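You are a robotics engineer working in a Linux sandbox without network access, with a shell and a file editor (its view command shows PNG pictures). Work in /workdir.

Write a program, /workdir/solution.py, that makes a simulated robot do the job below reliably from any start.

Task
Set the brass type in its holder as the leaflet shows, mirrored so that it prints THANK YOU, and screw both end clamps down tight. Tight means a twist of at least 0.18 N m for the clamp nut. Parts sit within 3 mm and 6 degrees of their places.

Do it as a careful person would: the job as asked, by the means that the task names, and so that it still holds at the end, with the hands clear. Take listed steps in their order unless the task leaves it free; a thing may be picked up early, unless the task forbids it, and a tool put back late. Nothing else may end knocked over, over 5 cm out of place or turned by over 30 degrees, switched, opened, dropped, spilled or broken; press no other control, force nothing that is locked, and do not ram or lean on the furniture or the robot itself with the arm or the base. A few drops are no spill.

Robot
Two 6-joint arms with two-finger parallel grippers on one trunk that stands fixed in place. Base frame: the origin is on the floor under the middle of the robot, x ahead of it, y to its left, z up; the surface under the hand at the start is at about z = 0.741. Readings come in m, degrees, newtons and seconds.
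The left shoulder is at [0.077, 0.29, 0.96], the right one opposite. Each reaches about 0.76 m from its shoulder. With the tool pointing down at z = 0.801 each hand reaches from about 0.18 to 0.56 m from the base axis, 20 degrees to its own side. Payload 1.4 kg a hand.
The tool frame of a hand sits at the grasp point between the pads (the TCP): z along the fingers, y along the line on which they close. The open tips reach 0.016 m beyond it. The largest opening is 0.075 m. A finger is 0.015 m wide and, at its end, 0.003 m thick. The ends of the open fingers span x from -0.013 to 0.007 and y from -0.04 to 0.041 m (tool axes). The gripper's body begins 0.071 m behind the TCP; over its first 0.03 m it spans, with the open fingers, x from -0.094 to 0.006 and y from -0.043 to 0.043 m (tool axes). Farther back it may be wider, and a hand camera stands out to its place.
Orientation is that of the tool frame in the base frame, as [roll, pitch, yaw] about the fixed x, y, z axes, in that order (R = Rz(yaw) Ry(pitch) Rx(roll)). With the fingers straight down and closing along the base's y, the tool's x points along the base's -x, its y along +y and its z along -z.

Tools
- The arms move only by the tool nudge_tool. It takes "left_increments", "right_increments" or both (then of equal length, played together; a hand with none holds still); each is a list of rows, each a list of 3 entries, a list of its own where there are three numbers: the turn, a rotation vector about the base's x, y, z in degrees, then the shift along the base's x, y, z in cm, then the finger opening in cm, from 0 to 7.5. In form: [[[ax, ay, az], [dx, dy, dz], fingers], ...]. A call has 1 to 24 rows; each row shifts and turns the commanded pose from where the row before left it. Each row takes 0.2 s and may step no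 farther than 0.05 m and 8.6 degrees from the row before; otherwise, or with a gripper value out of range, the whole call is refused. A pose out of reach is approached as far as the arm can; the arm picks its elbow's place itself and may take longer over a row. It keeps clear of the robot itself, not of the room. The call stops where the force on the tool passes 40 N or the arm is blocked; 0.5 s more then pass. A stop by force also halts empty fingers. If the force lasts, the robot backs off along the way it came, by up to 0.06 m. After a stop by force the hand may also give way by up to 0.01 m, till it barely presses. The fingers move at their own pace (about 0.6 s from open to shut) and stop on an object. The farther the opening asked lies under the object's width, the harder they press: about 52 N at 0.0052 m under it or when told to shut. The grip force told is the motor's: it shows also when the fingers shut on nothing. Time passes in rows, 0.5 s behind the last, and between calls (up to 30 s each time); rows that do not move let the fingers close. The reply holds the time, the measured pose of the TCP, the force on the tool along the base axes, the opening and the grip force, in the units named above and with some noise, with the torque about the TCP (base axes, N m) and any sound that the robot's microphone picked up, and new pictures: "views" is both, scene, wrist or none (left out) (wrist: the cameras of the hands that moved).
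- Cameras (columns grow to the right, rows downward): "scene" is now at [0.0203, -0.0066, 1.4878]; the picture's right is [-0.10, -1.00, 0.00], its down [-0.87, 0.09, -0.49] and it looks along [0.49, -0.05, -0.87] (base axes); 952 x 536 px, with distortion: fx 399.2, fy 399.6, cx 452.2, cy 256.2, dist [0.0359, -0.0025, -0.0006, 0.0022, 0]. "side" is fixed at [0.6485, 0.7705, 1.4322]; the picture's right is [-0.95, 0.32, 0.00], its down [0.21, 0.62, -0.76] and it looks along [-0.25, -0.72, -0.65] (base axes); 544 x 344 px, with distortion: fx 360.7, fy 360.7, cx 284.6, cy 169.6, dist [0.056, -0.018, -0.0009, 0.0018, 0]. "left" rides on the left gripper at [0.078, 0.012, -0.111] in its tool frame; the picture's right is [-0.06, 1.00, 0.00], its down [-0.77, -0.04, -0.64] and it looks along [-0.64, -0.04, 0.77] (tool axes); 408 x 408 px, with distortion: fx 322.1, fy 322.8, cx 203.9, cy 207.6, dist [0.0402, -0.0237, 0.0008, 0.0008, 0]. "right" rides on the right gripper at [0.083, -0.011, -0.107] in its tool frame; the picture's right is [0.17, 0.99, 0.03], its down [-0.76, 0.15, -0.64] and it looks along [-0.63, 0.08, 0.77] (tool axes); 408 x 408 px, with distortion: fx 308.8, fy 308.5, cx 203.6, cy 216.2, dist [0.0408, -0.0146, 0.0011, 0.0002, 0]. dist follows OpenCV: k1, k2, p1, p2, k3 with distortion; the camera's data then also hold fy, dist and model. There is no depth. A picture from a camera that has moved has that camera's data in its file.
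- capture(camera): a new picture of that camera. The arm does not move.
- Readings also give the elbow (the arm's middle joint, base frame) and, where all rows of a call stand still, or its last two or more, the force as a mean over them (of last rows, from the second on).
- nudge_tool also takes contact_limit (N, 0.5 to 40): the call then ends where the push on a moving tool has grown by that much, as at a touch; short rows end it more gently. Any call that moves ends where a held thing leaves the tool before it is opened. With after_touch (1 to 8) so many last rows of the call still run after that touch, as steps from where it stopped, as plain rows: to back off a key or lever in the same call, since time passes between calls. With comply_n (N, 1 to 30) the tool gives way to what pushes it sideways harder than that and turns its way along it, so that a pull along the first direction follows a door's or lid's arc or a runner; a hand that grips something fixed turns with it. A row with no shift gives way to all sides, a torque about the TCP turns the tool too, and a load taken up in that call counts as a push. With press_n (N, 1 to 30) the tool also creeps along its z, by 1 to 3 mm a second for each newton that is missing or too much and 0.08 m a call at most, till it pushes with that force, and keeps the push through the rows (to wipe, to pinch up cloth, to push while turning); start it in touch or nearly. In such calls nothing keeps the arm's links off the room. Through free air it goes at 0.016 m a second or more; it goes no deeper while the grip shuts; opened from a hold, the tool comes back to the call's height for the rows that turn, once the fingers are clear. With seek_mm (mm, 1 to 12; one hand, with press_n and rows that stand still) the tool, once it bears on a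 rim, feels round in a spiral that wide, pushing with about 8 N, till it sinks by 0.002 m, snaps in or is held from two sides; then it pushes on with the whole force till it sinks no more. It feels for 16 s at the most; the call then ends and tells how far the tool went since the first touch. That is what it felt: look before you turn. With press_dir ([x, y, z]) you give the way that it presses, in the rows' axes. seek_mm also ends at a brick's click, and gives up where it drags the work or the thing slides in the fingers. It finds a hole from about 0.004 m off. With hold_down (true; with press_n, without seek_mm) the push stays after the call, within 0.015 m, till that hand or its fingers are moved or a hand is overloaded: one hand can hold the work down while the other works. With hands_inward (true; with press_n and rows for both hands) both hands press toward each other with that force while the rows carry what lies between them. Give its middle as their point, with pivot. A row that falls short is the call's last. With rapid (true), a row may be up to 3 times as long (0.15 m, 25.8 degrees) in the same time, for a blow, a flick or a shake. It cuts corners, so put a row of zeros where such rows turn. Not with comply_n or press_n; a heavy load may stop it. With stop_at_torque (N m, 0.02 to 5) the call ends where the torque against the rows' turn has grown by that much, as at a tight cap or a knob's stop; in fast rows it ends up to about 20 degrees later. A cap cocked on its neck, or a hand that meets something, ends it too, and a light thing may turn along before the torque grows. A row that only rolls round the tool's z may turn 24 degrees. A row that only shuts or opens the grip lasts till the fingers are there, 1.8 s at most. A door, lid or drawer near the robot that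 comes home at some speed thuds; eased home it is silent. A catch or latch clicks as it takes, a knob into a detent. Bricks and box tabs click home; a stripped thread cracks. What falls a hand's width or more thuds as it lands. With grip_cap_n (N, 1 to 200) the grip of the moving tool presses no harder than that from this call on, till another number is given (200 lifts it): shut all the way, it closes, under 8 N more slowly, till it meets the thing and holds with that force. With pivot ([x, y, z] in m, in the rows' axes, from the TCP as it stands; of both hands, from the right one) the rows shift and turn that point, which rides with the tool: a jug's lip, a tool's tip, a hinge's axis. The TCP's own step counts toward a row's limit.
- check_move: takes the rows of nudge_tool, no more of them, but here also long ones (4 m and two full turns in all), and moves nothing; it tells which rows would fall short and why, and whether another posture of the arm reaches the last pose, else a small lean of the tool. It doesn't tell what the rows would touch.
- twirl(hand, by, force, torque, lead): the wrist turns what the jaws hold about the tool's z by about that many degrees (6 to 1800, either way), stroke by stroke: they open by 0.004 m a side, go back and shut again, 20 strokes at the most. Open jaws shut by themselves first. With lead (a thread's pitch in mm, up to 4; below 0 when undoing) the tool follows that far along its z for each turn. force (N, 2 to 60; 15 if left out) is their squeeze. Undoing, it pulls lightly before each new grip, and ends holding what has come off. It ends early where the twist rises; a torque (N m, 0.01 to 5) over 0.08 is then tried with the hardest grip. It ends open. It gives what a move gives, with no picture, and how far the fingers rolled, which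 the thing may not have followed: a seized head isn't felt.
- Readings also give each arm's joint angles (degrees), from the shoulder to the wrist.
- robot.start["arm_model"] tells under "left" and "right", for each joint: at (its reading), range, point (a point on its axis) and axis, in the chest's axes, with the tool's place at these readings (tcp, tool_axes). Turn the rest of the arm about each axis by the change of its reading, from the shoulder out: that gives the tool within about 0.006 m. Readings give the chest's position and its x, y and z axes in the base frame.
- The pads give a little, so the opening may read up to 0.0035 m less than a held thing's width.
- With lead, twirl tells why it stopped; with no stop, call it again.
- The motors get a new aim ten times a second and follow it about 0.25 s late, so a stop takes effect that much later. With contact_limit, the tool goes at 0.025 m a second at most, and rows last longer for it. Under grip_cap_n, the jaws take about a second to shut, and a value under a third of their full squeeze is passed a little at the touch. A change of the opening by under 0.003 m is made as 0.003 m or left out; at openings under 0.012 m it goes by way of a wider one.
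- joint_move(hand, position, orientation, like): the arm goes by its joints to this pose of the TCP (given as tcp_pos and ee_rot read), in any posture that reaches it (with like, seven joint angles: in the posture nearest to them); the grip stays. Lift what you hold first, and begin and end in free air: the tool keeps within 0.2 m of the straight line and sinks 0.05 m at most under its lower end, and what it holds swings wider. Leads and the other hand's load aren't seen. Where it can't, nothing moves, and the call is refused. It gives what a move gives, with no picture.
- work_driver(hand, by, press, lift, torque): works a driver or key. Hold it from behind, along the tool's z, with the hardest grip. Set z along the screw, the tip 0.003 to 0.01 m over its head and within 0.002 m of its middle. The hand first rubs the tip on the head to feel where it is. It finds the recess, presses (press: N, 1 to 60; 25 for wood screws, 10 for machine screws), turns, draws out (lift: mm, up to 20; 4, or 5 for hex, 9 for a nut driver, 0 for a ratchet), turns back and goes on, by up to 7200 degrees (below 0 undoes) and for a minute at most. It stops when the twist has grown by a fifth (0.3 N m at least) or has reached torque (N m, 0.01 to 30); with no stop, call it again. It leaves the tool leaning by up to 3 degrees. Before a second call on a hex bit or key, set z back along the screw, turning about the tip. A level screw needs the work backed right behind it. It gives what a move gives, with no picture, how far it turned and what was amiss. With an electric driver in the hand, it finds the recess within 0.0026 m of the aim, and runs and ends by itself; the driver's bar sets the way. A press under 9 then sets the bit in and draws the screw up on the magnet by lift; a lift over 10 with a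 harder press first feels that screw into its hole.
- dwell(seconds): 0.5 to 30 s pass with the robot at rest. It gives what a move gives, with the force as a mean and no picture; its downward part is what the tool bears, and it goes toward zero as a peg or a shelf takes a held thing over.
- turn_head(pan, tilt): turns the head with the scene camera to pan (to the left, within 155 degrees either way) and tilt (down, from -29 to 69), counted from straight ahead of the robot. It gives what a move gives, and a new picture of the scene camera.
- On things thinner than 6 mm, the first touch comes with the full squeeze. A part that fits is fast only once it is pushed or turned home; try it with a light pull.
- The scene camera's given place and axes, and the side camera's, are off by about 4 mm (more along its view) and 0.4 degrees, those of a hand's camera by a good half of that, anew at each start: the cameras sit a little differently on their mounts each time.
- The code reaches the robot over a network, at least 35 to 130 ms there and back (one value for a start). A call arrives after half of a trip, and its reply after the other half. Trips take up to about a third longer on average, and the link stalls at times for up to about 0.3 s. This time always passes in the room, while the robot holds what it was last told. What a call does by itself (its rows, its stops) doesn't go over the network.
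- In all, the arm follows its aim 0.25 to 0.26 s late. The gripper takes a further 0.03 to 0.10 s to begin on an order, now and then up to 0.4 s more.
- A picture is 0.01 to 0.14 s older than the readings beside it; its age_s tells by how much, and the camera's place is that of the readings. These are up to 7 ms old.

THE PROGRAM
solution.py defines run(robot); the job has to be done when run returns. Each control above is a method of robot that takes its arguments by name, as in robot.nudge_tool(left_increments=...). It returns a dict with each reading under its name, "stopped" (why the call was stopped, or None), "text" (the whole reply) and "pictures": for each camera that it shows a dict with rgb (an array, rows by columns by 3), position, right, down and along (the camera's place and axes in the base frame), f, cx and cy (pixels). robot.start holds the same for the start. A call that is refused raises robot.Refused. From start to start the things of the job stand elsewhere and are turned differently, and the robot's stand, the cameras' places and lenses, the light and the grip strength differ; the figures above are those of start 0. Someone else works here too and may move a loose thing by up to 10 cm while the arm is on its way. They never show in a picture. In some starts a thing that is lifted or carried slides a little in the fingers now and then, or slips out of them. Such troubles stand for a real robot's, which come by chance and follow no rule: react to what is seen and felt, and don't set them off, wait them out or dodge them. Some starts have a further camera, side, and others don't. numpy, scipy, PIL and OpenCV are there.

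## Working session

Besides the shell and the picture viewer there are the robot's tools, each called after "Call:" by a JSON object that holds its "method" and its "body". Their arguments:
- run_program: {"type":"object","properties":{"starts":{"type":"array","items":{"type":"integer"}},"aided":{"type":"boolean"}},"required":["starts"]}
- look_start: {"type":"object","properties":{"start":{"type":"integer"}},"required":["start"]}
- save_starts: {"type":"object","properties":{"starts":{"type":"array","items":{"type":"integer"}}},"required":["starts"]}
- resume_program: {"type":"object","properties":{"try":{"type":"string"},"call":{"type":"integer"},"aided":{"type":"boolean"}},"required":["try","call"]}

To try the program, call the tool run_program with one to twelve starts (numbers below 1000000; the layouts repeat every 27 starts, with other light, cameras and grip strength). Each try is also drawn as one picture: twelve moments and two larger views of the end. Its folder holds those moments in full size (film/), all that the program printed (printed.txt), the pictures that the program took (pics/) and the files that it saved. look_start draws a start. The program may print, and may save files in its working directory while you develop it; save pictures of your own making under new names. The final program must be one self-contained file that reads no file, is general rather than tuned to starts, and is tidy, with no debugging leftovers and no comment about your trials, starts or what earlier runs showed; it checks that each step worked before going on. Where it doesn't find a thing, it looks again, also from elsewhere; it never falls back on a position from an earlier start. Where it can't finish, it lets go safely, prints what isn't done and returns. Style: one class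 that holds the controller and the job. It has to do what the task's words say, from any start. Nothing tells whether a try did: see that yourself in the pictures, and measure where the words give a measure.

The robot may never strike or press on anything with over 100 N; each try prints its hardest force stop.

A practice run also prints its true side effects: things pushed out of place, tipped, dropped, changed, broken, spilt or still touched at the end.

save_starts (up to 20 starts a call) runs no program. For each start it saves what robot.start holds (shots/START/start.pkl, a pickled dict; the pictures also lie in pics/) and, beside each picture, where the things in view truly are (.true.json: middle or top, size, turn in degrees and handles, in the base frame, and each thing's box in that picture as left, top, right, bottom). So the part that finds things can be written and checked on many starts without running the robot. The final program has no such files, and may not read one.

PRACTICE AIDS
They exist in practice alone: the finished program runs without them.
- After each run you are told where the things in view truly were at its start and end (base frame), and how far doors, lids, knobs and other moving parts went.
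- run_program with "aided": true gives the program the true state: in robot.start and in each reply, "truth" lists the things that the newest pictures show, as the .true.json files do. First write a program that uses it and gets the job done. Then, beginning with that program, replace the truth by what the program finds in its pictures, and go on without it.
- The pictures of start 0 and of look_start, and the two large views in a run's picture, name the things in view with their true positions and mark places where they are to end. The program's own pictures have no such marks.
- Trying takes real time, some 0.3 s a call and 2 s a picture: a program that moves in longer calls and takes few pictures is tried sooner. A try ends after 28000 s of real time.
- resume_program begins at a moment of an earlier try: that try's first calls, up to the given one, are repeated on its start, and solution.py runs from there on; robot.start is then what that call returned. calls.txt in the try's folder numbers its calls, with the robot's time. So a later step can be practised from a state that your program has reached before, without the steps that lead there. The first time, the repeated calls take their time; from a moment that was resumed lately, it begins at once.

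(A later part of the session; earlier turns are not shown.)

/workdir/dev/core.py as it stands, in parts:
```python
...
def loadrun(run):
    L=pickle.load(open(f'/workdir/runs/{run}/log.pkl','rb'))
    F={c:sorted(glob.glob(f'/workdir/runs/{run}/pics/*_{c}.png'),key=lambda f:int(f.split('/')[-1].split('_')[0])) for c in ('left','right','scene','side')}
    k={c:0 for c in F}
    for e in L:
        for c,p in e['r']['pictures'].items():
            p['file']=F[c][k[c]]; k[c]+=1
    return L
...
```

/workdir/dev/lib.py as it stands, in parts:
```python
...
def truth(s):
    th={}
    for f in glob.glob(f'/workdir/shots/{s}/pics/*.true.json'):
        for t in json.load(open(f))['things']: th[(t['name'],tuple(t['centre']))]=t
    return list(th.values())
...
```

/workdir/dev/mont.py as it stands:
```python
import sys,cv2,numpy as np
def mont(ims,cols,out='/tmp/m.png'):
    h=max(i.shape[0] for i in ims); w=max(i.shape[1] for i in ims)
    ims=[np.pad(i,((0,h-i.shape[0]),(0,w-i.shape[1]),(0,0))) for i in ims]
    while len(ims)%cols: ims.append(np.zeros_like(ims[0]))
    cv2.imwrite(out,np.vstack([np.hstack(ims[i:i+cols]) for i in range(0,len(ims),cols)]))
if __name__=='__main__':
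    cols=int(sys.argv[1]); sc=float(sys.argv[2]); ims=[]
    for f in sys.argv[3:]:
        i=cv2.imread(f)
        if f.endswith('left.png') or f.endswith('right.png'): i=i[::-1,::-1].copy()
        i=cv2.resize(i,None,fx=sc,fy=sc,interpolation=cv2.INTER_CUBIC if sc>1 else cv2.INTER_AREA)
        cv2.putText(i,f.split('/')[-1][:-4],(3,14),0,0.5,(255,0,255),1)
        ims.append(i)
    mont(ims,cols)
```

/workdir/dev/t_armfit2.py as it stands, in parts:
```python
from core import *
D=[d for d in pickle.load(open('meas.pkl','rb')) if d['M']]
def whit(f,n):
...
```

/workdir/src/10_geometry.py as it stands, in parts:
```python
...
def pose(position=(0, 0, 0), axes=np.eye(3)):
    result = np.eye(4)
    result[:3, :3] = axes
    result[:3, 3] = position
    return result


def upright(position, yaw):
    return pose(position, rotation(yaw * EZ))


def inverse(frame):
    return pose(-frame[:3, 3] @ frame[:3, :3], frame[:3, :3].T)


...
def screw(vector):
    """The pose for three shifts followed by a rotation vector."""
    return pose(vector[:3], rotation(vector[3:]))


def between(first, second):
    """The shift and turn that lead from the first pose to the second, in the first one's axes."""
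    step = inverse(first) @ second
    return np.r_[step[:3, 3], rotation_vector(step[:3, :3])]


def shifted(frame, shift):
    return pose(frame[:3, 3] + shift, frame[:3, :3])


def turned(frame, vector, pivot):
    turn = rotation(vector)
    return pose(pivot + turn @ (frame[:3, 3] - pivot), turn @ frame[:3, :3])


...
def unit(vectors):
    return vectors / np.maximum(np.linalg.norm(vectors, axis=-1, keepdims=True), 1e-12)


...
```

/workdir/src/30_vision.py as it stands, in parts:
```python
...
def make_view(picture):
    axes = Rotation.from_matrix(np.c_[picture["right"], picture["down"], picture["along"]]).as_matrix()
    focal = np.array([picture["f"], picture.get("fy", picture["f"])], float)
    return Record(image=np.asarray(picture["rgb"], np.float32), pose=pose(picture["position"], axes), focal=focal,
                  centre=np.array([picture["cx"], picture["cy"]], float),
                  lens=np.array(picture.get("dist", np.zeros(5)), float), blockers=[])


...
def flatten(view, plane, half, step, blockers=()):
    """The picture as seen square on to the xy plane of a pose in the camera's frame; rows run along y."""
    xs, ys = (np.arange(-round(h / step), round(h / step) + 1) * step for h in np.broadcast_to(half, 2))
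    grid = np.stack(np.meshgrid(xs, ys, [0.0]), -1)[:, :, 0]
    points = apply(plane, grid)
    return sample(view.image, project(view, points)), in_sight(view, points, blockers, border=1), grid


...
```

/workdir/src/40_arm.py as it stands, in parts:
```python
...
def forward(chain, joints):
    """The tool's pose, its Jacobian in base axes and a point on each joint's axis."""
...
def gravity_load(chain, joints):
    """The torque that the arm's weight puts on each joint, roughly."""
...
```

```bash
cd /workdir/dev && cat > t_armfit3.py <<'E'
from core import *
D=[d for d in pickle.load(open('meas.pkl','rb')) if d['M']]
def whit(f,n):
    fl=np.diag([.0004,.0004,.0004,.012,.012,.012] if n!='holder' else [.0003,.0003,.0003,.002,.002,.002])**2
    I=f.information.copy()
    if n!='holder':
        ray=unit(inverse(f.pose)[:3,3]); fl[:3,:3]+=np.outer(ray,ray)*(.006*f.pose[2,3])**2
    if n=='nut': fl[5,5]=1e4
    I=I@np.linalg.inv(np.eye(6)+fl@I); w,V=np.linalg.eigh((I+I.T)/2); return (V*np.sqrt(w.clip(0))).T
for d in D: d['W']=[whit(f,n) for n,P,f in d['M']]; d['load']=gravity_load(d['chain'],d['q']); d['fr']=np.clip((d['qc']-d['q'])/(.3*DEG),-1,1) if d['qc'] is not None else np.zeros(6)
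PLAY=np.array([.15,.1,.1,.15,.2,.15])*DEG
Q0=np.array([0,.8,1.3,1,1.57,0])
G=dict(off=[3*DEG]*6,brot=[3*DEG]*3,bpos=[.004]*3,trot=[3*DEG]*3,tpos=[.003]*3,gain=[.03]*6,flex=np.array([1e-9,.2,.2,1,1,1e-9])*DEG,back=[.3*DEG]*6,tilt=[2*DEG]*3,gain2=[.03]*6)
IX={};k=0
for g,v in G.items(): IX[g]=slice(k,k+len(v)); k+=len(v)
N=k
def camof(d,a,p):
    ch=d['chain']; B=pose(ch.points[0]); g=lambda n:a[IX[n]]; dq=d['q']-Q0
    T=B@screw(np.r_[0,0,0,g('tilt')])@inverse(B)@forward(ch,d['q']+g('off')+p+g('gain')*dq+g('gain2')*dq**2+g('flex')*d['load']+g('back')*d['fr'])[0]
    T=shifted(turned(T,g('brot'),T[:3,3]),g('bpos'))
    return T@screw(np.r_[g('tpos'),g('trot')])@inverse(d['mount'])
for mode in sys.argv[1:]:
  print('=====',mode); on=mode.split('+')
  for s in (0,2,12,19):
    S=[d for d in D if d['s']==s]; e=1e-10
    one=np.concatenate([np.array(v) if g in on else np.full(len(v),.002 if g=='trot' else e) for g,v in G.items()])
    sig=np.r_[one,one,[.02,.02,.0004,.05]]
    x=np.zeros(len(sig)); pl=np.zeros((len(S),6))
    def res(d,x,p):
        a=x[:N] if d['h']=='left' else x[N:2*N]; cam=camof(d,a,p)
        return np.concatenate([W@between(f.pose,inverse(cam)@(P if n!='holder' else P@upright(x[-4:-1],x[-1]))) for (n,P,f),W in zip(d['M'],d['W'])])
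    for it in range(5):
        A=np.diag(1/sig**2); b=-x/sig**2; keep=[]; chi=0
        for d,p in zip(S,pl):
            r=res(d,x,p); Jx=np.zeros((len(r),len(x)))
            for k in list(range(N) if d['h']=='left' else range(N,2*N))+list(range(2*N,2*N+4)):
                if sig[k]>1e-8: Jx[:,k]=(res(d,x+1e-6*np.eye(len(x))[k],p)-r)/1e-6
            Jp=np.array([(res(d,x,p+1e-6*u)-r)/1e-6 for u in np.eye(6)]).T
            w=np.repeat(1/(1+(r.reshape(-1,6)**2).sum(1)/(30 if it>1 else 1e5)),6); chi+=(30*np.log1p((r.reshape(-1,6)**2).sum(1)/30)).sum()+((p/PLAY)**2).sum()
            Hp=np.linalg.inv(Jp.T*w@Jp+np.diag(1/PLAY**2)); C=Jx.T*w@Jp; bp=-Jp.T@(w*r)-p/PLAY**2
            A+=Jx.T*w@Jx-C@Hp@C.T; b+=-Jx.T@(w*r)-C@Hp@bp; keep.append((Hp,C,bp))
        dx=np.linalg.solve(A*np.outer(sig,sig),b*sig)*sig; x+=dx
        for p,(Hp,C,bp) in zip(pl,keep): p+=Hp@(bp-C.T@dx)
    print(s,'chi',round(chi),'n',sum(len(d['M']) for d in S)*6,'play',(pl.std(0)/DEG).round(2))
    for a in (x[:N],x[N:2*N]): print('   ',*[f'{g} {(a[IX[g]]*(1e3 if "pos" in g else 100 if "gain" in g else 1/DEG)).round(2)}' for g in on])
E
(python3 t_armfit3.py off off+brot off+trot+tpos off+back > /tmp/a.txt &  python3 t_armfit3.py off+gain off+flex brot+bpos off+brot+bpos+back > /tmp/b.txt; wait); cat /tmp/a.txt /tmp/b.txt
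```

```text
===== off
0 chi 1411 n 864 play [0.24 0.09 0.08 0.11 0.23 0.08]
    off [-0.16  1.56 -2.01  2.1   0.85 -3.06]
    off [-1.23  0.83 -0.64  1.52 -1.63 -2.57]
2 chi 1425 n 1260 play [0.23 0.08 0.07 0.11 0.22 0.08]
    off [ 0.44 -0.8   1.51 -1.77  0.63 -1.31]
    off [-0.22  1.21 -1.55  1.89  0.62 -0.83]
12 chi 1125 n 360 play [0.46 0.17 0.13 0.16 0.4  0.08]
    off [ 0.1   2.96 -5.03  5.28  1.85  0.17]
    off [ 0.87 -2.62  4.66 -5.2   1.17 -1.94]
19 chi 923 n 300 play [0.37 0.09 0.07 0.12 0.33 0.07]
    off [-0.39  2.82 -4.43  5.31  0.04  0.46]
    off [ 0.09  1.33 -1.89  2.22  1.47  0.74]
===== off+brot
0 chi 1361 n 864 play [0.24 0.08 0.07 0.1  0.24 0.06]
    off [-0.59  1.34 -1.69  1.82 -0.29 -3.25] brot [ 1.16 -0.37 -0.16]
    off [-1.4   0.61 -0.29  1.11 -1.97 -1.97] brot [-0.47  0.13  0.88]
2 chi 1368 n 1260 play [0.23 0.07 0.06 0.1  0.23 0.08]
    off [ 0.28 -0.52  1.01 -1.27  0.15 -1.45] brot [ 0.2  -0.59  0.06]
    off [-0.55  0.92 -1.06  1.37 -0.1   0.02] brot [-0.84  0.11  1.34]
12 chi 1078 n 360 play [0.46 0.14 0.1  0.15 0.41 0.08]
    off [-0.29  2.97 -5.12  5.37  1.08  1.57] brot [ 0.89 -0.07 -1.82]
    off [ 0.44 -1.91  3.39 -4.01  0.27 -0.75] brot [-0.46 -1.57  1.5 ]
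19 chi 904 n 300 play [0.36 0.09 0.08 0.13 0.32 0.07]
    off [-0.11  2.87 -4.51  5.4   1.    1.12] brot [-1.04  0.13 -0.49]
    off [-0.27  1.05 -1.4   1.7   0.49  1.3 ] brot [-1.37  0.19  0.76]
===== off+trot+tpos
0 chi 1366 n 864 play [0.23 0.09 0.08 0.1  0.23 0.08]
    off [-0.2   2.07 -2.18  1.86  0.7  -1.86] trot [-0.31  0.41  1.26] tpos [ 0.76  0.78 -3.33]
    off [-1.32  0.76 -0.47  1.29 -1.79 -1.52] trot [ 0.07  0.65 -1.19] tpos [ 0.02 -0.43 -0.41]
2 chi 1388 n 1260 play [0.22 0.08 0.07 0.11 0.21 0.08]
    off [ 0.38 -0.69  1.59 -1.96  0.46 -0.84] trot [-0.39  0.33  0.49] tpos [ 0.03  0.46 -1.36]
    off [-0.27  1.41 -1.46  1.52  0.53 -0.46] trot [ 0.05  0.69 -0.5 ] tpos [ 0.7   0.05 -2.16]
12 chi 1008 n 360 play [0.45 0.14 0.1  0.14 0.37 0.08]
    off [-0.08  3.   -3.99  4.03  1.76  0.31] trot [-0.21  0.72  0.42] tpos [-0.98 -0.96 -5.15]
    off [ 0.93 -1.03  3.44 -5.64  1.27 -0.78] trot [ 0.18 -0.42 -1.07] tpos [ 4.2   0.39 -8.01]
19 chi 823 n 300 play [0.31 0.07 0.07 0.12 0.29 0.08]
    off [-0.14  2.62 -3.85  3.86  0.74  0.3 ] trot [ 1.22  1.54 -0.45] tpos [ 4.02  0.2  -2.16]
    off [ 0.07  1.05 -0.7   0.77  1.35  0.25] trot [-0.39  1.37  0.49] tpos [ 0.02 -0.31 -3.39]
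===== off+back
0 chi 1259 n 864 play [0.19 0.08 0.08 0.11 0.19 0.08]
    off [-0.2   1.6  -2.08  2.21  0.88 -3.07] back [-0.32 -0.03 -0.03 -0.13 -0.03 -0.06]
    off [-1.25  0.85 -0.67  1.55 -1.64 -2.56] back [-0.26 -0.05 -0.04 -0.02 -0.09 -0.05]
2 chi 1299 n 1260 play [0.19 0.07 0.06 0.11 0.2  0.08]
    off [ 0.4  -0.79  1.46 -1.7   0.64 -1.27] back [-0.21 -0.02 -0.03 -0.11 -0.12 -0.05]
    off [-0.26  1.27 -1.63  1.96  0.64 -0.79] back [-0.3  -0.09 -0.08 -0.14 -0.02 -0.11]
12 chi 992 n 360 play [0.4  0.16 0.12 0.15 0.35 0.08]
    off [ 0.11  3.06 -5.24  5.49  1.91  0.13] back [-0.62 -0.05 -0.01 -0.18 -0.26 -0.1 ]
    off [ 0.9  -2.79  4.84 -5.44  1.17 -1.92] back [-0.31 -0.04 -0.29 -0.11  0.3  -0.07]
19 chi 871 n 300 play [0.35 0.08 0.07 0.11 0.32 0.06]
    off [-0.51  2.91 -4.63  5.48  0.04  0.44] back [-0.38  0.12  0.19  0.04 -0.1  -0.11]
    off [ 0.02  1.26 -1.85  2.24  1.35  0.59] back [-0.21  0.06 -0.04 -0.1  -0.05 -0.13]
===== off+gain
0 chi 1100 n 864 play [0.14 0.08 0.07 0.09 0.12 0.07]
    off [ 0.93  1.95 -2.72  2.7   0.95 -3.11] gain [-3.58  0.11  0.49 -0.95 -0.07 -0.08]
    off [-0.34  1.12 -1.14  1.95 -1.59 -2.55] gain [-2.81 -0.47  0.3  -0.75 -1.05  0.08]
2 chi 1140 n 1260 play [0.12 0.08 0.06 0.09 0.11 0.08]
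    off [ 0.33 -0.87  1.58 -1.87  0.62 -1.34] gain [ 0.33 -1.08 -1.51 -1.49 -1.21 -0.18]
    off [ 0.4   1.58 -2.2   2.5   0.62 -0.86] gain [-2.41 -0.13  0.54 -1.25 -0.22  0.06]
12 chi 638 n 360 play [0.28 0.07 0.07 0.12 0.21 0.07]
    off [ 0.8   3.7  -6.12  6.23  1.82 -0.14] gain [-3.64 -1.05  1.16 -0.76 -1.92 -0.01]
    off [ 0.29 -3.4   5.5  -5.99  1.   -1.88] gain [ 2.57  1.01 -3.   -3.86 -2.97  0.05]
19 chi 609 n 300 play [0.16 0.06 0.06 0.11 0.13 0.07]
    off [-0.18  3.26 -5.11  5.93 -0.28  0.32] gain [-3.49 -1.85 -0.25 -1.13 -5.9  -0.61]
    off [ 0.43  2.   -2.98  3.05  1.3   0.5 ] gain [-1.45 -2.29 -0.52 -2.31 -2.58 -0.15]
===== off+flex
0 chi 1364 n 864 play [0.24 0.08 0.07 0.09 0.23 0.07]
    off [-0.17  1.97 -1.45  2.11  0.85 -3.03] flex [ 0.   -0.02 -0.17  1.02 -0.6   0.  ]
    off [-1.22  1.78 -0.51  1.57 -1.61 -2.55] flex [ 0.   -0.07 -0.07  0.53  0.06  0.  ]
2 chi 1397 n 1260 play [0.23 0.08 0.06 0.1  0.22 0.08]
    off [ 0.44 -1.11  0.81 -1.87  0.63 -1.29] flex [0.   0.03 0.12 0.52 0.46 0.  ]
    off [-0.22  1.79 -0.69  1.9   0.63 -0.81] flex [ 0.   -0.04 -0.21  0.63 -0.53  0.  ]
12 chi 962 n 360 play [0.45 0.09 0.08 0.12 0.39 0.08]
    off [ 0.06  5.26 -4.84  5.96  1.75  0.09] flex [ 0.   -0.15 -0.2  -0.05  2.36  0.  ]
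    off [ 0.84 -7.11  4.41 -5.73  1.07 -1.98] flex [ 0.    0.34  0.18 -0.16  0.07  0.  ]
19 chi 865 n 300 play [0.36 0.07 0.06 0.1  0.32 0.07]
    off [-0.41  4.68 -4.23  5.29 -0.06  0.47] flex [ 0.   -0.13 -0.11  0.86  2.28  0.  ]
    off [ 0.08  3.44 -2.3   2.16  1.43  0.7 ] flex [ 0.   -0.15 -0.02  1.28  0.43  0.  ]
===== brot+bpos
0 chi 1777 n 864 play [0.25 0.11 0.08 0.16 0.28 0.1 ]
    brot [ 1.74  1.15 -2.56] bpos [ 2.29  4.44 -2.57]
    brot [0.37 2.22 1.32] bpos [-0.29 -7.24 -3.29]
2 chi 1597 n 1260 play [0.25 0.08 0.06 0.13 0.28 0.08]
    brot [-0.   -1.35 -1.5 ] bpos [ 0.79 -1.79 -0.47]
    brot [-1.28  1.15  0.85] bpos [ 0.28 -4.21 -2.09]
12 chi 1564 n 360 play [0.55 0.13 0.11 0.25 0.57 0.1 ]
    brot [3.   2.36 0.18] bpos [-0.86  4.42 -1.41]
    brot [ 0.21 -4.11  2.56] bpos [1.87 3.29 0.06]
19 chi 1420 n 300 play [0.45 0.12 0.13 0.21 0.48 0.1 ]
    brot [0.41 3.2  0.83] bpos [-4.25  3.46 -3.46]
    brot [-2.1   1.16 -0.74] bpos [-1.1  -3.89 -2.87]
===== off+brot+bpos+back
0 chi 941 n 864 play [0.08 0.06 0.04 0.09 0.08 0.04]
    off [-0.05  1.11 -0.46  2.41 -0.24 -3.24] brot [ 0.5  -1.56  0.32] bpos [ 9.83 -0.43  2.99] back [-0.24 -0.06 -0.05 -0.08 -0.09 -0.11]
    off [-0.66  0.35 -0.04  2.33 -2.75 -1.97] brot [-0.58 -1.13  0.04] bpos [ 9.27 -3.99 -1.34] back [-0.23 -0.06 -0.03 -0.04 -0.11 -0.07]
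2 chi 962 n 1260 play [0.07 0.06 0.03 0.08 0.07 0.05]
    off [-0.32 -0.05  0.7  -1.59  0.05 -1.46] brot [ 0.38 -0.52 -0.39] bpos [-3.89 -2.47  2.5 ] back [-0.21 -0.04 -0.07 -0.13 -0.12 -0.05]
    off [-0.28  0.65 -0.17  2.47 -0.23 -0.3 ] brot [-0.28 -1.22  0.7 ] bpos [9.29 1.47 1.16] back [-0.22 -0.09 -0.06 -0.09 -0.1  -0.1 ]
12 chi 587 n 360 play [0.22 0.09 0.06 0.11 0.17 0.05]
    off [ 0.24  1.41 -2.74  6.18  1.48 -0.36] brot [-0.14 -1.07  0.56] bpos [12.64 -1.99 -2.9 ] back [-0.32 -0.1  -0.07 -0.16 -0.19 -0.07]
    off [-0.24 -0.47  2.41 -6.33 -0.14 -3.24] brot [-1.11 -0.23 -0.37] bpos [-14.29   1.75   8.17] back [-0.28 -0.05 -0.28 -0.2   0.01 -0.01]
19 chi 593 n 300 play [0.13 0.07 0.06 0.12 0.11 0.03]
    off [-0.07  0.89 -3.67  8.5   0.55 -0.07] brot [-1.28 -1.33  0.84] bpos [ 13.87  -0.57 -11.96] back [-0.26  0.03  0.1  -0.01 -0.28 -0.1 ]
    off [-0.32  0.61 -1.24  2.38  0.2   1.08] brot [-1.36 -0.2   0.59] bpos [ 2.45  0.57 -2.28] back [-0.22  0.07  0.   -0.17 -0.08 -0.08]
```

```bash
cd /workdir/dev && sed -i 's/bpos=\[.004\]\*3/bpos=[.02]*3/' t_armfit3.py && (python3 t_armfit3.py off+bpos+back off+bpos+back+flex  > /tmp/a.txt &  python3 t_armfit3.py off+bpos+back+tilt off+bpos+back+brot off+bpos+back+gain > /tmp/b.txt; wait); cat /tmp/a.txt /tmp/b.txt
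```

```text
===== off+bpos+back
0 chi 1041 n 864 play [0.11 0.07 0.05 0.08 0.12 0.07]
    off [ 0.17  0.47 -0.2   1.88  0.87 -2.73] bpos [ 7.56 -0.7  -0.63] back [-0.26 -0.04 -0.08 -0.13 -0.09 -0.07]
    off [-0.41  0.01  0.24  1.76 -1.73 -1.75] bpos [ 7.37 -4.04 -2.52] back [-0.22 -0.05 -0.07 -0.07 -0.1  -0.07]
2 chi 1032 n 1260 play [0.08 0.07 0.05 0.08 0.11 0.06]
    off [-0.16 -0.17  0.77 -1.78  0.62 -1.72] bpos [-4.76 -2.58  1.81] back [-0.2  -0.03 -0.09 -0.15 -0.09 -0.04]
    off [ 0.08  0.    0.48  1.59  0.57 -0.59] bpos [ 7.9   0.43 -0.86] back [-0.24 -0.08 -0.1  -0.1  -0.08 -0.09]
12 chi 602 n 360 play [0.24 0.08 0.06 0.13 0.18 0.05]
    off [ 0.31  0.34 -2.87  6.77  1.8   0.26] bpos [ 12.19  -1.97 -11.97] back [-0.37 -0.11 -0.07 -0.18 -0.22 -0.03]
    off [ 0.18  0.47  2.57 -7.18  1.01 -2.69] bpos [-14.22   1.35  15.95] back [-0.31 -0.07 -0.29 -0.21  0.04 -0.01]
19 chi 649 n 300 play [0.16 0.06 0.07 0.14 0.16 0.04]
    off [-0.52 -0.64 -3.03  8.26 -0.29  0.41] bpos [ 13.07  -1.41 -20.99] back [-0.26  0.05  0.07  0.08 -0.23 -0.15]
    off [ 0.01  0.   -1.01  3.09  1.36  0.62] bpos [ 4.67  2.43 -6.01] back [-0.21  0.1  -0.   -0.15 -0.09 -0.08]
===== off+bpos+back+flex
0 chi 1008 n 864 play [0.1  0.07 0.04 0.07 0.11 0.07]
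    off [ 0.11 -1.71  0.39  2.33  0.89 -2.79] bpos [ 8.84 -2.08 -6.39] back [-0.25 -0.03 -0.07 -0.11 -0.09 -0.07] flex [ 0.    0.11 -0.07  0.74 -0.24  0.  ]
    off [-0.36 -0.44  0.45  1.84 -1.72 -1.69] bpos [ 7.88 -4.14 -4.23] back [-0.22 -0.04 -0.07 -0.06 -0.12 -0.07] flex [ 0.    0.02 -0.05  0.72 -0.38  0.  ]
2 chi 993 n 1260 play [0.07 0.07 0.04 0.06 0.09 0.06]
    off [-0.17 -0.19  0.51 -1.84  0.62 -1.73] bpos [-4.93 -2.57  1.58] back [-0.2  -0.03 -0.11 -0.13 -0.1  -0.05] flex [0.   0.   0.03 0.56 0.19 0.  ]
    off [ 0.14 -1.48  0.37  1.69  0.58 -0.55] bpos [ 9.38  0.65 -4.54] back [-0.23 -0.08 -0.08 -0.09 -0.07 -0.09] flex [0.   0.07 0.08 0.81 0.12 0.  ]
12 chi 580 n 360 play [0.23 0.07 0.05 0.12 0.18 0.05]
    off [ 0.42  1.31 -2.22  5.25  1.82  0.38] bpos [12.28 -0.96 -5.55] back [-0.39 -0.11 -0.05 -0.09 -0.19 -0.02] flex [ 0.   -0.05  0.01  1.13  1.15  0.  ]
    off [ 0.12 -1.93  2.25 -6.89  1.   -2.72] bpos [-12.84   2.33   9.71] back [-0.29 -0.08 -0.17 -0.12  0.06 -0.04] flex [0.   0.12 0.11 1.25 0.09 0.  ]
19 chi 588 n 300 play [0.14 0.06 0.06 0.12 0.13 0.04]
    off [-0.47 -3.74 -1.91  8.39 -0.3   0.47] bpos [ 15.12  -1.13 -27.73] back [-0.25  0.02  0.09  0.03 -0.24 -0.16] flex [ 0.    0.16 -0.13  1.06  1.37  0.  ]
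    off [-0.16  2.47 -1.25  2.17  1.3   0.42] bpos [ 2.5   2.9  -1.31] back [-0.23  0.14  0.07  0.05 -0.08 -0.04] flex [ 0.   -0.14 -0.04  1.36  0.53  0.  ]
===== off+bpos+back+tilt
0 chi 872 n 864 play [0.06 0.04 0.04 0.08 0.08 0.04]
    off [-0.11  2.53 -0.62  1.92 -0.31 -3.04] bpos [ 6.36 -1.54 -1.  ] back [-0.24 -0.07 -0.05 -0.11 -0.08 -0.12] tilt [ 0.22 -2.23  0.05]
    off [-0.39  1.72 -0.18  1.72 -2.83 -1.9 ] bpos [ 6.95 -4.38 -1.06] back [-0.22 -0.08 -0.02 -0.04 -0.14 -0.08] tilt [-0.36 -1.63 -0.17]
2 chi 921 n 1260 play [0.06 0.05 0.03 0.08 0.07 0.05]
    off [-0.18  0.39  0.66 -1.88 -0.04 -1.74] bpos [-4.99 -2.3   3.1 ] back [-0.21 -0.04 -0.05 -0.12 -0.12 -0.06] tilt [ 0.42 -0.63  0.08]
    off [-0.06  2.31 -0.21  1.53 -0.14 -0.74] bpos [6.62 0.37 1.89] back [-0.21 -0.09 -0.08 -0.1  -0.14 -0.1 ] tilt [ 0.09 -1.69 -0.03]
12 chi 578 n 360 play [0.23 0.09 0.06 0.12 0.17 0.04]
    off [ 0.12  3.07 -3.38  6.09  1.26  0.17] bpos [10.14 -1.14 -6.98] back [-0.25 -0.04  0.02 -0.15 -0.21 -0.06] tilt [-0.3  -1.89 -0.05]
    off [ 0.11  0.18  2.63 -7.18  0.94 -2.69] bpos [-14.33   1.57  15.78] back [-0.3  -0.07 -0.29 -0.2   0.02 -0.  ] tilt [-0.18  0.17  0.05]
19 chi 592 n 300 play [0.14 0.05 0.06 0.12 0.12 0.03]
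    off [-0.38  2.72 -3.82  7.64 -0.48  0.36] bpos [ 10.36  -0.71 -15.4 ] back [-0.23  0.02  0.1   0.05 -0.29 -0.13] tilt [-0.29 -2.24  0.17]
    off [-0.08  2.58 -1.79  2.68  0.07  0.77] bpos [ 2.7   1.13 -1.48] back [-0.2  -0.01 -0.02 -0.1  -0.08 -0.03] tilt [-0.62 -1.94 -0.03]
===== off+bpos+back+brot
0 chi 941 n 864 play [0.08 0.06 0.04 0.09 0.08 0.04]
    off [ 0.    1.14 -0.41  2.42 -0.23 -3.24] bpos [10.36 -0.31  3.37] back [-0.24 -0.06 -0.05 -0.08 -0.1  -0.12] brot [ 0.45 -1.62  0.38]
    off [-0.61  0.33 -0.03  2.41 -2.78 -1.96] bpos [ 9.77 -4.22 -1.52] back [-0.23 -0.06 -0.03 -0.04 -0.11 -0.07] brot [-0.58 -1.19 -0.  ]
2 chi 962 n 1260 play [0.07 0.06 0.04 0.08 0.07 0.05]
    off [-0.37  0.05  0.67 -1.64  0.05 -1.49] bpos [-4.2 -2.8  3.2] back [-0.21 -0.05 -0.08 -0.14 -0.12 -0.05] brot [ 0.36 -0.55 -0.41]
    off [-0.27  0.65 -0.15  2.48 -0.23 -0.31] bpos [9.48 1.49 1.23] back [-0.22 -0.09 -0.06 -0.09 -0.1  -0.1 ] brot [-0.27 -1.24  0.68]
12 chi 578 n 360 play [0.22 0.08 0.06 0.12 0.17 0.05]
    off [ 0.24  0.95 -3.02  7.02  1.52 -0.26] bpos [13.68 -2.42 -7.89] back [-0.3  -0.11 -0.07 -0.19 -0.19 -0.07] brot [-0.21 -1.1   0.47]
    off [-0.22  0.18  2.54 -7.12 -0.08 -3.52] bpos [-15.39   1.59  13.8 ] back [-0.29 -0.07 -0.29 -0.18 -0.02 -0.  ] brot [-1.   -0.17 -0.63]
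19 chi 577 n 300 play [0.11 0.06 0.06 0.12 0.1  0.03]
    off [-0.04 -0.   -4.08  9.76  0.62 -0.04] bpos [ 15.24  -0.78 -20.8 ] back [-0.25  0.03  0.1  -0.03 -0.3  -0.11] brot [-1.44 -1.31  0.83]
    off [-0.35  0.19 -1.4   3.05  0.2   1.14] bpos [ 3.29  1.19 -6.24] back [-0.22  0.09  0.02 -0.18 -0.08 -0.06] brot [-1.33 -0.31  0.66]
===== off+bpos+back+gain
0 chi 952 n 864 play [0.07 0.07 0.05 0.07 0.08 0.07]
    off [ 0.88  1.55 -1.74  2.22  0.94 -2.91] bpos [3.08 0.7  1.1 ] back [-0.2  -0.03 -0.07 -0.09 -0.1  -0.03] gain [-2.67 -0.18  0.1  -0.75  0.32 -0.13]
    off [ 0.02  0.11 -0.95  2.85 -1.69 -1.75] bpos [ 6.04 -4.87 -6.73] back [-0.19 -0.04 -0.07 -0.06 -0.12 -0.05] gain [-1.26  0.28  0.1  -1.57  0.06 -0.02]
2 chi 970 n 1260 play [0.06 0.07 0.04 0.06 0.07 0.06]
    off [-0.02  0.06  0.47 -1.73  0.61 -1.8 ] bpos [-5.55 -2.39  2.41] back [-0.2  -0.04 -0.11 -0.12 -0.08 -0.02] gain [-0.55 -0.78 -0.8  -1.29 -0.78 -0.14]
    off [ 0.27  0.05  0.71  1.24  0.59 -0.65] bpos [7.73 0.43 0.63] back [-0.21 -0.1  -0.09 -0.1  -0.05 -0.08] gain [-0.73 -1.19 -1.4  -1.46 -0.89 -0.02]
12 chi 531 n 360 play [0.23 0.06 0.05 0.1  0.17 0.05]
    off [ 0.69  2.82 -2.83  3.99  1.81  0.17] bpos [6.66 0.38 6.95] back [-0.32 -0.11 -0.03 -0.1  -0.09 -0.11] gain [-1.83 -3.14 -1.46 -1.11 -2.35  0.22]
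    off [-0.14 -2.52  2.31 -3.9   1.   -2.52] bpos [-8.73  3.8  -6.51] back [-0.27 -0.02 -0.12 -0.04  0.04 -0.17] gain [ 1.28  1.51 -1.96 -5.88 -1.56  0.48]
19 chi 543 n 300 play [0.1  0.05 0.05 0.11 0.09 0.05]
    off [-0.31  0.17 -2.21  6.09 -0.36  0.45] bpos [  9.88   0.03 -10.8 ] back [-0.23  0.03  0.13  0.01 -0.15 -0.16] gain [-1.61 -1.8  -2.35 -1.81 -5.46 -0.48]
    off [ 0.32  1.95 -2.43  2.5   1.17  0.35] bpos [0.49 0.49 2.37] back [-0.23  0.11  0.09  0.07 -0.03 -0.04] gain [-1.44 -2.97 -1.06 -2.33 -2.92 -0.13]
```

Call:
{"method": "save_starts", "body": {"starts": [27,39,66]}}

```text
shots/27: start.pkl, pics/000_scene.true.json, pics/000_right.true.json, pics/000_left.true.json, pics/000_side.true.json
shots/39: start.pkl, pics/000_scene.true.json, pics/000_right.true.json, pics/000_left.true.json, pics/000_side.true.json
shots/66: start.pkl, pics/000_scene.true.json, pics/000_right.true.json, pics/000_left.true.json, pics/000_side.true.json
```

```bash
cd /workdir && ls shots/0 shots/0/pics; cat shots/12/pics/*scene*.true.json | head -c 1500; cat dev/lib.py | head -40
```

```text
shots/0:
pics
start.pkl

shots/0/pics:
000_left.json
000_left.png
000_left.true.json
000_right.json
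000_right.png
000_right.true.json
000_scene.json
000_scene.png
000_scene.true.json
000_side.json
000_side.png
000_side.true.json
{"time_s": 0.0, "things": [{"name": "letter t type", "centre": [0.465, -0.002, 0.749], "size": [0.016, 0.021, 0.023], "yaw": 127.0, "tilt": 0, "foot_top_z": [0.737, 0.76], "box": [433, 198, 446, 213]}, {"name": "letter h type", "centre": [0.706, 0.021, 0.749], "size": [0.017, 0.021, 0.023], "yaw": 133.0, "tilt": 0, "foot_top_z": [0.737, 0.76], "box": [408, 117, 421, 130]}, {"name": "letter a type", "centre": [0.384, -0.001, 0.749], "size": [0.018, 0.021, 0.023], "yaw": -121.0, "tilt": 0, "foot_top_z": [0.737, 0.76], "box": [440, 230, 452, 245]}, {"name": "letter n type", "centre": [0.651, 0.283, 0.749], "size": [0.018, 0.021, 0.023], "yaw": -75.0, "tilt": 0, "foot_top_z": [0.737, 0.76]}, {"name": "letter k type", "centre": [0.555, -0.167, 0.749], "size": [0.016, 0.021, 0.023], "yaw": -80.0, "tilt": 0, "foot_top_z": [0.737, 0.76]}, {"name": "heart type", "centre": [0.645, 0.146, 0.749], "size": [0.021, 0.021, 0.023], "yaw": -129.0, "tilt": 0, "foot_top_z": [0.737, 0.76]}, {"name": "letter y type", "centre": [0.418, 0.298, 0.749], "size": [0.018, 0.021, 0.023], "yaw": 111.0, "tilt": 0, "foot_top_z": [0.737, 0.76], "box": [294, 243, 310, 258]}, {"name": "letter o type", "centre": [0.513, -0.305, 0.749], "size": [0.019, 0.021, 0.023], "yaw": 126.0, "tilt": 0, "foot_top_z": [0.737, 0.76], "box": [560, 157, 573, 171]}, {"name": "letter u type", "centre": [0.6, 0.299, 0.749], "size": [0.017, 0.021, 0.023], "yaw": -168.0, "tilt": 0, "foot_top_z": [0.737, 0.76], "box": [292, 174, 296,import json,glob,pickle,cv2,numpy as np
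from scipy.spatial.transform import Rotation as Rot
np.set_printoptions(precision=4,suppress=True,linewidth=160)
class Cam:
    def __init__(s,d,rgb=None):
        s.p=np.array(d['position'],float)
        s.R=Rot.from_matrix(np.array([d['right'],d['down'],d['along']]).T).as_matrix()
        s.K=np.array([[d['f'],0,d['cx']],[0,d.get('fy',d['f']),d['cy']],[0,0,1.]])
        s.dist=np.array(d.get('dist',np.zeros(5)),float)
        s.rgb=d.get('rgb',rgb)
    def pix(s,c):
        x,y=c[...,0]/c[...,2],c[...,1]/c[...,2]; k1,k2,p1,p2,k3=s.dist
        r=x*x+y*y; g=1+r*(k1+r*(k2+r*k3))
        return np.stack([s.K[0,0]*(x*g+2*p1*x*y+p2*(r+2*x*x))+s.K[0,2], s.K[1,1]*(y*g+p1*(r+2*y*y)+2*p2*x*y)+s.K[1,2]],-1)
    def proj(s,P): return s.pix((np.asarray(P,float)-s.p)@s.R)
    def ray(s,uv):
        uv=np.asarray(uv,float); n=cv2.undistortPoints(uv.reshape(-1,1,2),s.K,s.dist).reshape(uv.shape)
        return np.concatenate([n,np.ones(uv.shape[:-1]+(1,))],-1)@s.R.T
    def onz(s,uv,z):
        r=s.ray(uv); return s.p+r*((z-s.p[2])/r[...,2:3])
def loadcam(path):
    return Cam(json.load(open(path[:-4]+'.json')),cv2.imread(path)[:,:,::-1].copy())
def truth(s):
    th={}
    for f in glob.glob(f'/workdir/shots/{s}/pics/*.true.json'):
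        for t in json.load(open(f))['things']: th[(t['name'],tuple(t['centre']))]=t
    return list(th.values())
def rot(v): return Rot.from_rotvec(v).as_matrix()
def logR(R): return Rot.from_matrix(R).as_rotvec()
class Arm:
    def __init__(s,m,chest=(0,0,.96)):
        k=[0,1,3,4,5,6]
        s.at=np.radians(np.array(m['at'])[k]); s.pt=np.array(m['point'])[k]+chest; s.ax=np.array(m['axis'])[k]; s.ax/=np.linalg.norm(s.ax,axis=1)[:,None]
        s.lim=np.radians(np.array(m['range'])[k]); s.p=np.array(m['tcp'])+chest; s.R=Rot.from_matrix(np.array(m['tool_axes']).T).as_matrix()
    def fk(s,q,jac=False):
        R=np.eye(3); t=np.zeros(3); A=[];P=[]
        for i in range(6):
            A.append(R@s.ax[i]); P.append(R@s.pt[i]+t)
            Ri=rot(s.ax[i]*(q[i]-s.at[i])); t=t+R@(s.pt[i]-Ri@s.pt[i]); R=R@Ri
        p=R@s.p+t
```

```bash
cd /workdir/dev && python3 - <<'E'
from lib import *
for s in (0,27,12,39,66):
    print(s,' '.join(f"{t['name'].replace('letter ','').replace(' type','')[:5]}({t['centre'][0]:.3f},{t['centre'][1]:.3f},{t['yaw']:.0f})" for t in sorted(truth(s),key=lambda t:t['name'])))
names=set()
for s in range(27): names|={t['name'] for t in truth(s)}
print(names)
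for s in range(27):
    T=truth(s); P=[t for t in T if t['size'][0]<.06]
    far=sorted([(min(np.hypot(t['centre'][0]-.06,t['centre'][1]-y) for y in(.3,-.3)),t['name'].replace('letter ','').replace(' type','').replace(' ','')) for t in P])[::-1]
    C=np.array([t['centre'][:2] for t in P]); d=np.linalg.norm(C[:,None]-C,axis=2)+np.eye(len(C))
    print(s,len(P),[f'{n}{r:.3f}' for r,n in far if r>.6],f'near {far[-1][0]:.2f} gap {d.min():.3f}')
E
```

```text
0 clamp(0.578,-0.199,157) clamp(0.337,0.075,-122) end c(0.339,-0.099,-20) end c(0.309,0.184,-151) heart(0.606,0.135,-130) a(0.357,0.162,87) h(0.341,-0.052,72) k(0.259,-0.160,57) n(0.454,-0.304,43) o(0.536,-0.016,-7) t(0.441,0.245,-104) u(0.465,0.355,-119) y(0.614,-0.141,-157) proof(0.741,-0.192,-85)
27 clamp(0.578,-0.199,157) clamp(0.337,0.075,-122) end c(0.339,-0.099,-20) end c(0.309,0.184,-151) heart(0.606,0.135,-130) a(0.357,0.162,87) h(0.341,-0.052,72) k(0.259,-0.160,57) n(0.454,-0.304,43) o(0.536,-0.016,-7) t(0.441,0.245,-104) u(0.465,0.355,-119) y(0.614,-0.141,-157)
12 clamp(0.486,0.373,103) clamp(0.394,-0.210,157) end c(0.505,-0.398,85) end c(0.453,0.083,-151) heart(0.645,0.146,-129) a(0.384,-0.001,-121) h(0.706,0.021,133) k(0.555,-0.167,-80) n(0.651,0.283,-75) o(0.513,-0.305,126) t(0.465,-0.002,127) u(0.600,0.299,-168) y(0.418,0.298,111)
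39 clamp(0.486,0.373,103) clamp(0.394,-0.210,157) end c(0.505,-0.398,85) end c(0.453,0.083,-151) heart(0.645,0.146,-129) a(0.384,-0.001,-121) h(0.706,0.021,133) k(0.555,-0.167,-80) n(0.651,0.283,-75) o(0.513,-0.305,126) t(0.465,-0.002,127) u(0.600,0.299,-168) y(0.418,0.298,111)
66 clamp(0.486,0.373,103) clamp(0.394,-0.210,157) end c(0.505,-0.398,85) end c(0.453,0.083,-151) heart(0.645,0.146,-129) a(0.384,-0.001,-121) h(0.706,0.021,133) k(0.555,-0.167,-80) n(0.651,0.283,-75) o(0.513,-0.305,126) t(0.465,-0.002,127) u(0.600,0.299,-168) y(0.418,0.298,111)
{'letter a type', 'letter u type', 'clamp nut', 'letter k type', 'leaflet', 'letter t type', 'letter y type', 'letter o type', 'letter h type', 'letter n type', 'end clamp', 'heart type', 'proof card'}
0 13 [] near 0.24 gap 0.047
1 13 [] near 0.39 gap 0.043
2 13 [] near 0.29 gap 0.049
3 13 ['k0.644'] near 0.23 gap 0.053
4 13 ['heart0.652'] near 0.32 gap 0.051
5 13 ['k0.613'] near 0.32 gap 0.053
6 13 ['clampnut0.669', 'heart0.603'] near 0.33 gap 0.038
7 13 ['endclamp0.687', 'n0.674'] near 0.33 gap 0.055
8 13 ['t0.694'] near 0.34 gap 0.063
9 13 ['clampnut0.616'] near 0.28 gap 0.069
10 13 [] near 0.27 gap 0.057
11 13 ['n0.659', 'u0.634', 'k0.613'] near 0.36 gap 0.046
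12 13 ['h0.704', 'heart0.605'] near 0.35 gap 0.053
13 13 [] near 0.35 gap 0.043
14 13 [] near 0.30 gap 0.068
15 13 [] near 0.29 gap 0.048
16 13 [] near 0.26 gap 0.040
17 13 ['endclamp0.657', 'k0.607', 't0.602', 'heart0.600'] near 0.30 gap 0.041
18 13 ['y0.646'] near 0.29 gap 0.053
19 13 ['o0.623', 'k0.612'] near 0.34 gap 0.061
20 13 [] near 0.26 gap 0.061
21 13 ['a0.634'] near 0.29 gap 0.040
22 13 [] near 0.27 gap 0.055
23 13 ['y0.601'] near 0.34 gap 0.069
24 13 ['o0.601'] near 0.28 gap 0.061
25 13 [] near 0.31 gap 0.060
26 13 [] near 0.26 gap 0.043
```

```bash
cd /workdir/dev && python3 - <<'E'
from core import *
from lib import truth
ims=[]
for s in (3,6,7,8,11,12,17,18,4):
    st=pickle.load(open(f'../shots/{s}/start.pkl','rb')); v=make_view(st['pictures']['scene']); T=truth(s)
    z=np.median([t['foot_top_z'][0] for t in T if t['size'][0]<.06])
    pl=inverse(v.pose)@upright([.52,0,z],-np.pi/2)
    im,valid,grid=flatten(v,pl,(.65,.4),.0025)
    im=im[::-1,:,::-1].clip(0,255).astype(np.uint8).copy()
    for t in T:
        u=(int((-t['centre'][1]+.65)/.0025),int((.92-t['centre'][0])/.0025)); cv2.circle(im,u,9,(255,0,255),1)
    cv2.putText(im,str(s),(5,20),0,.7,(0,0,255),2); ims.append(im)
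mont(ims,3)
E
```

```text
(no output)
```

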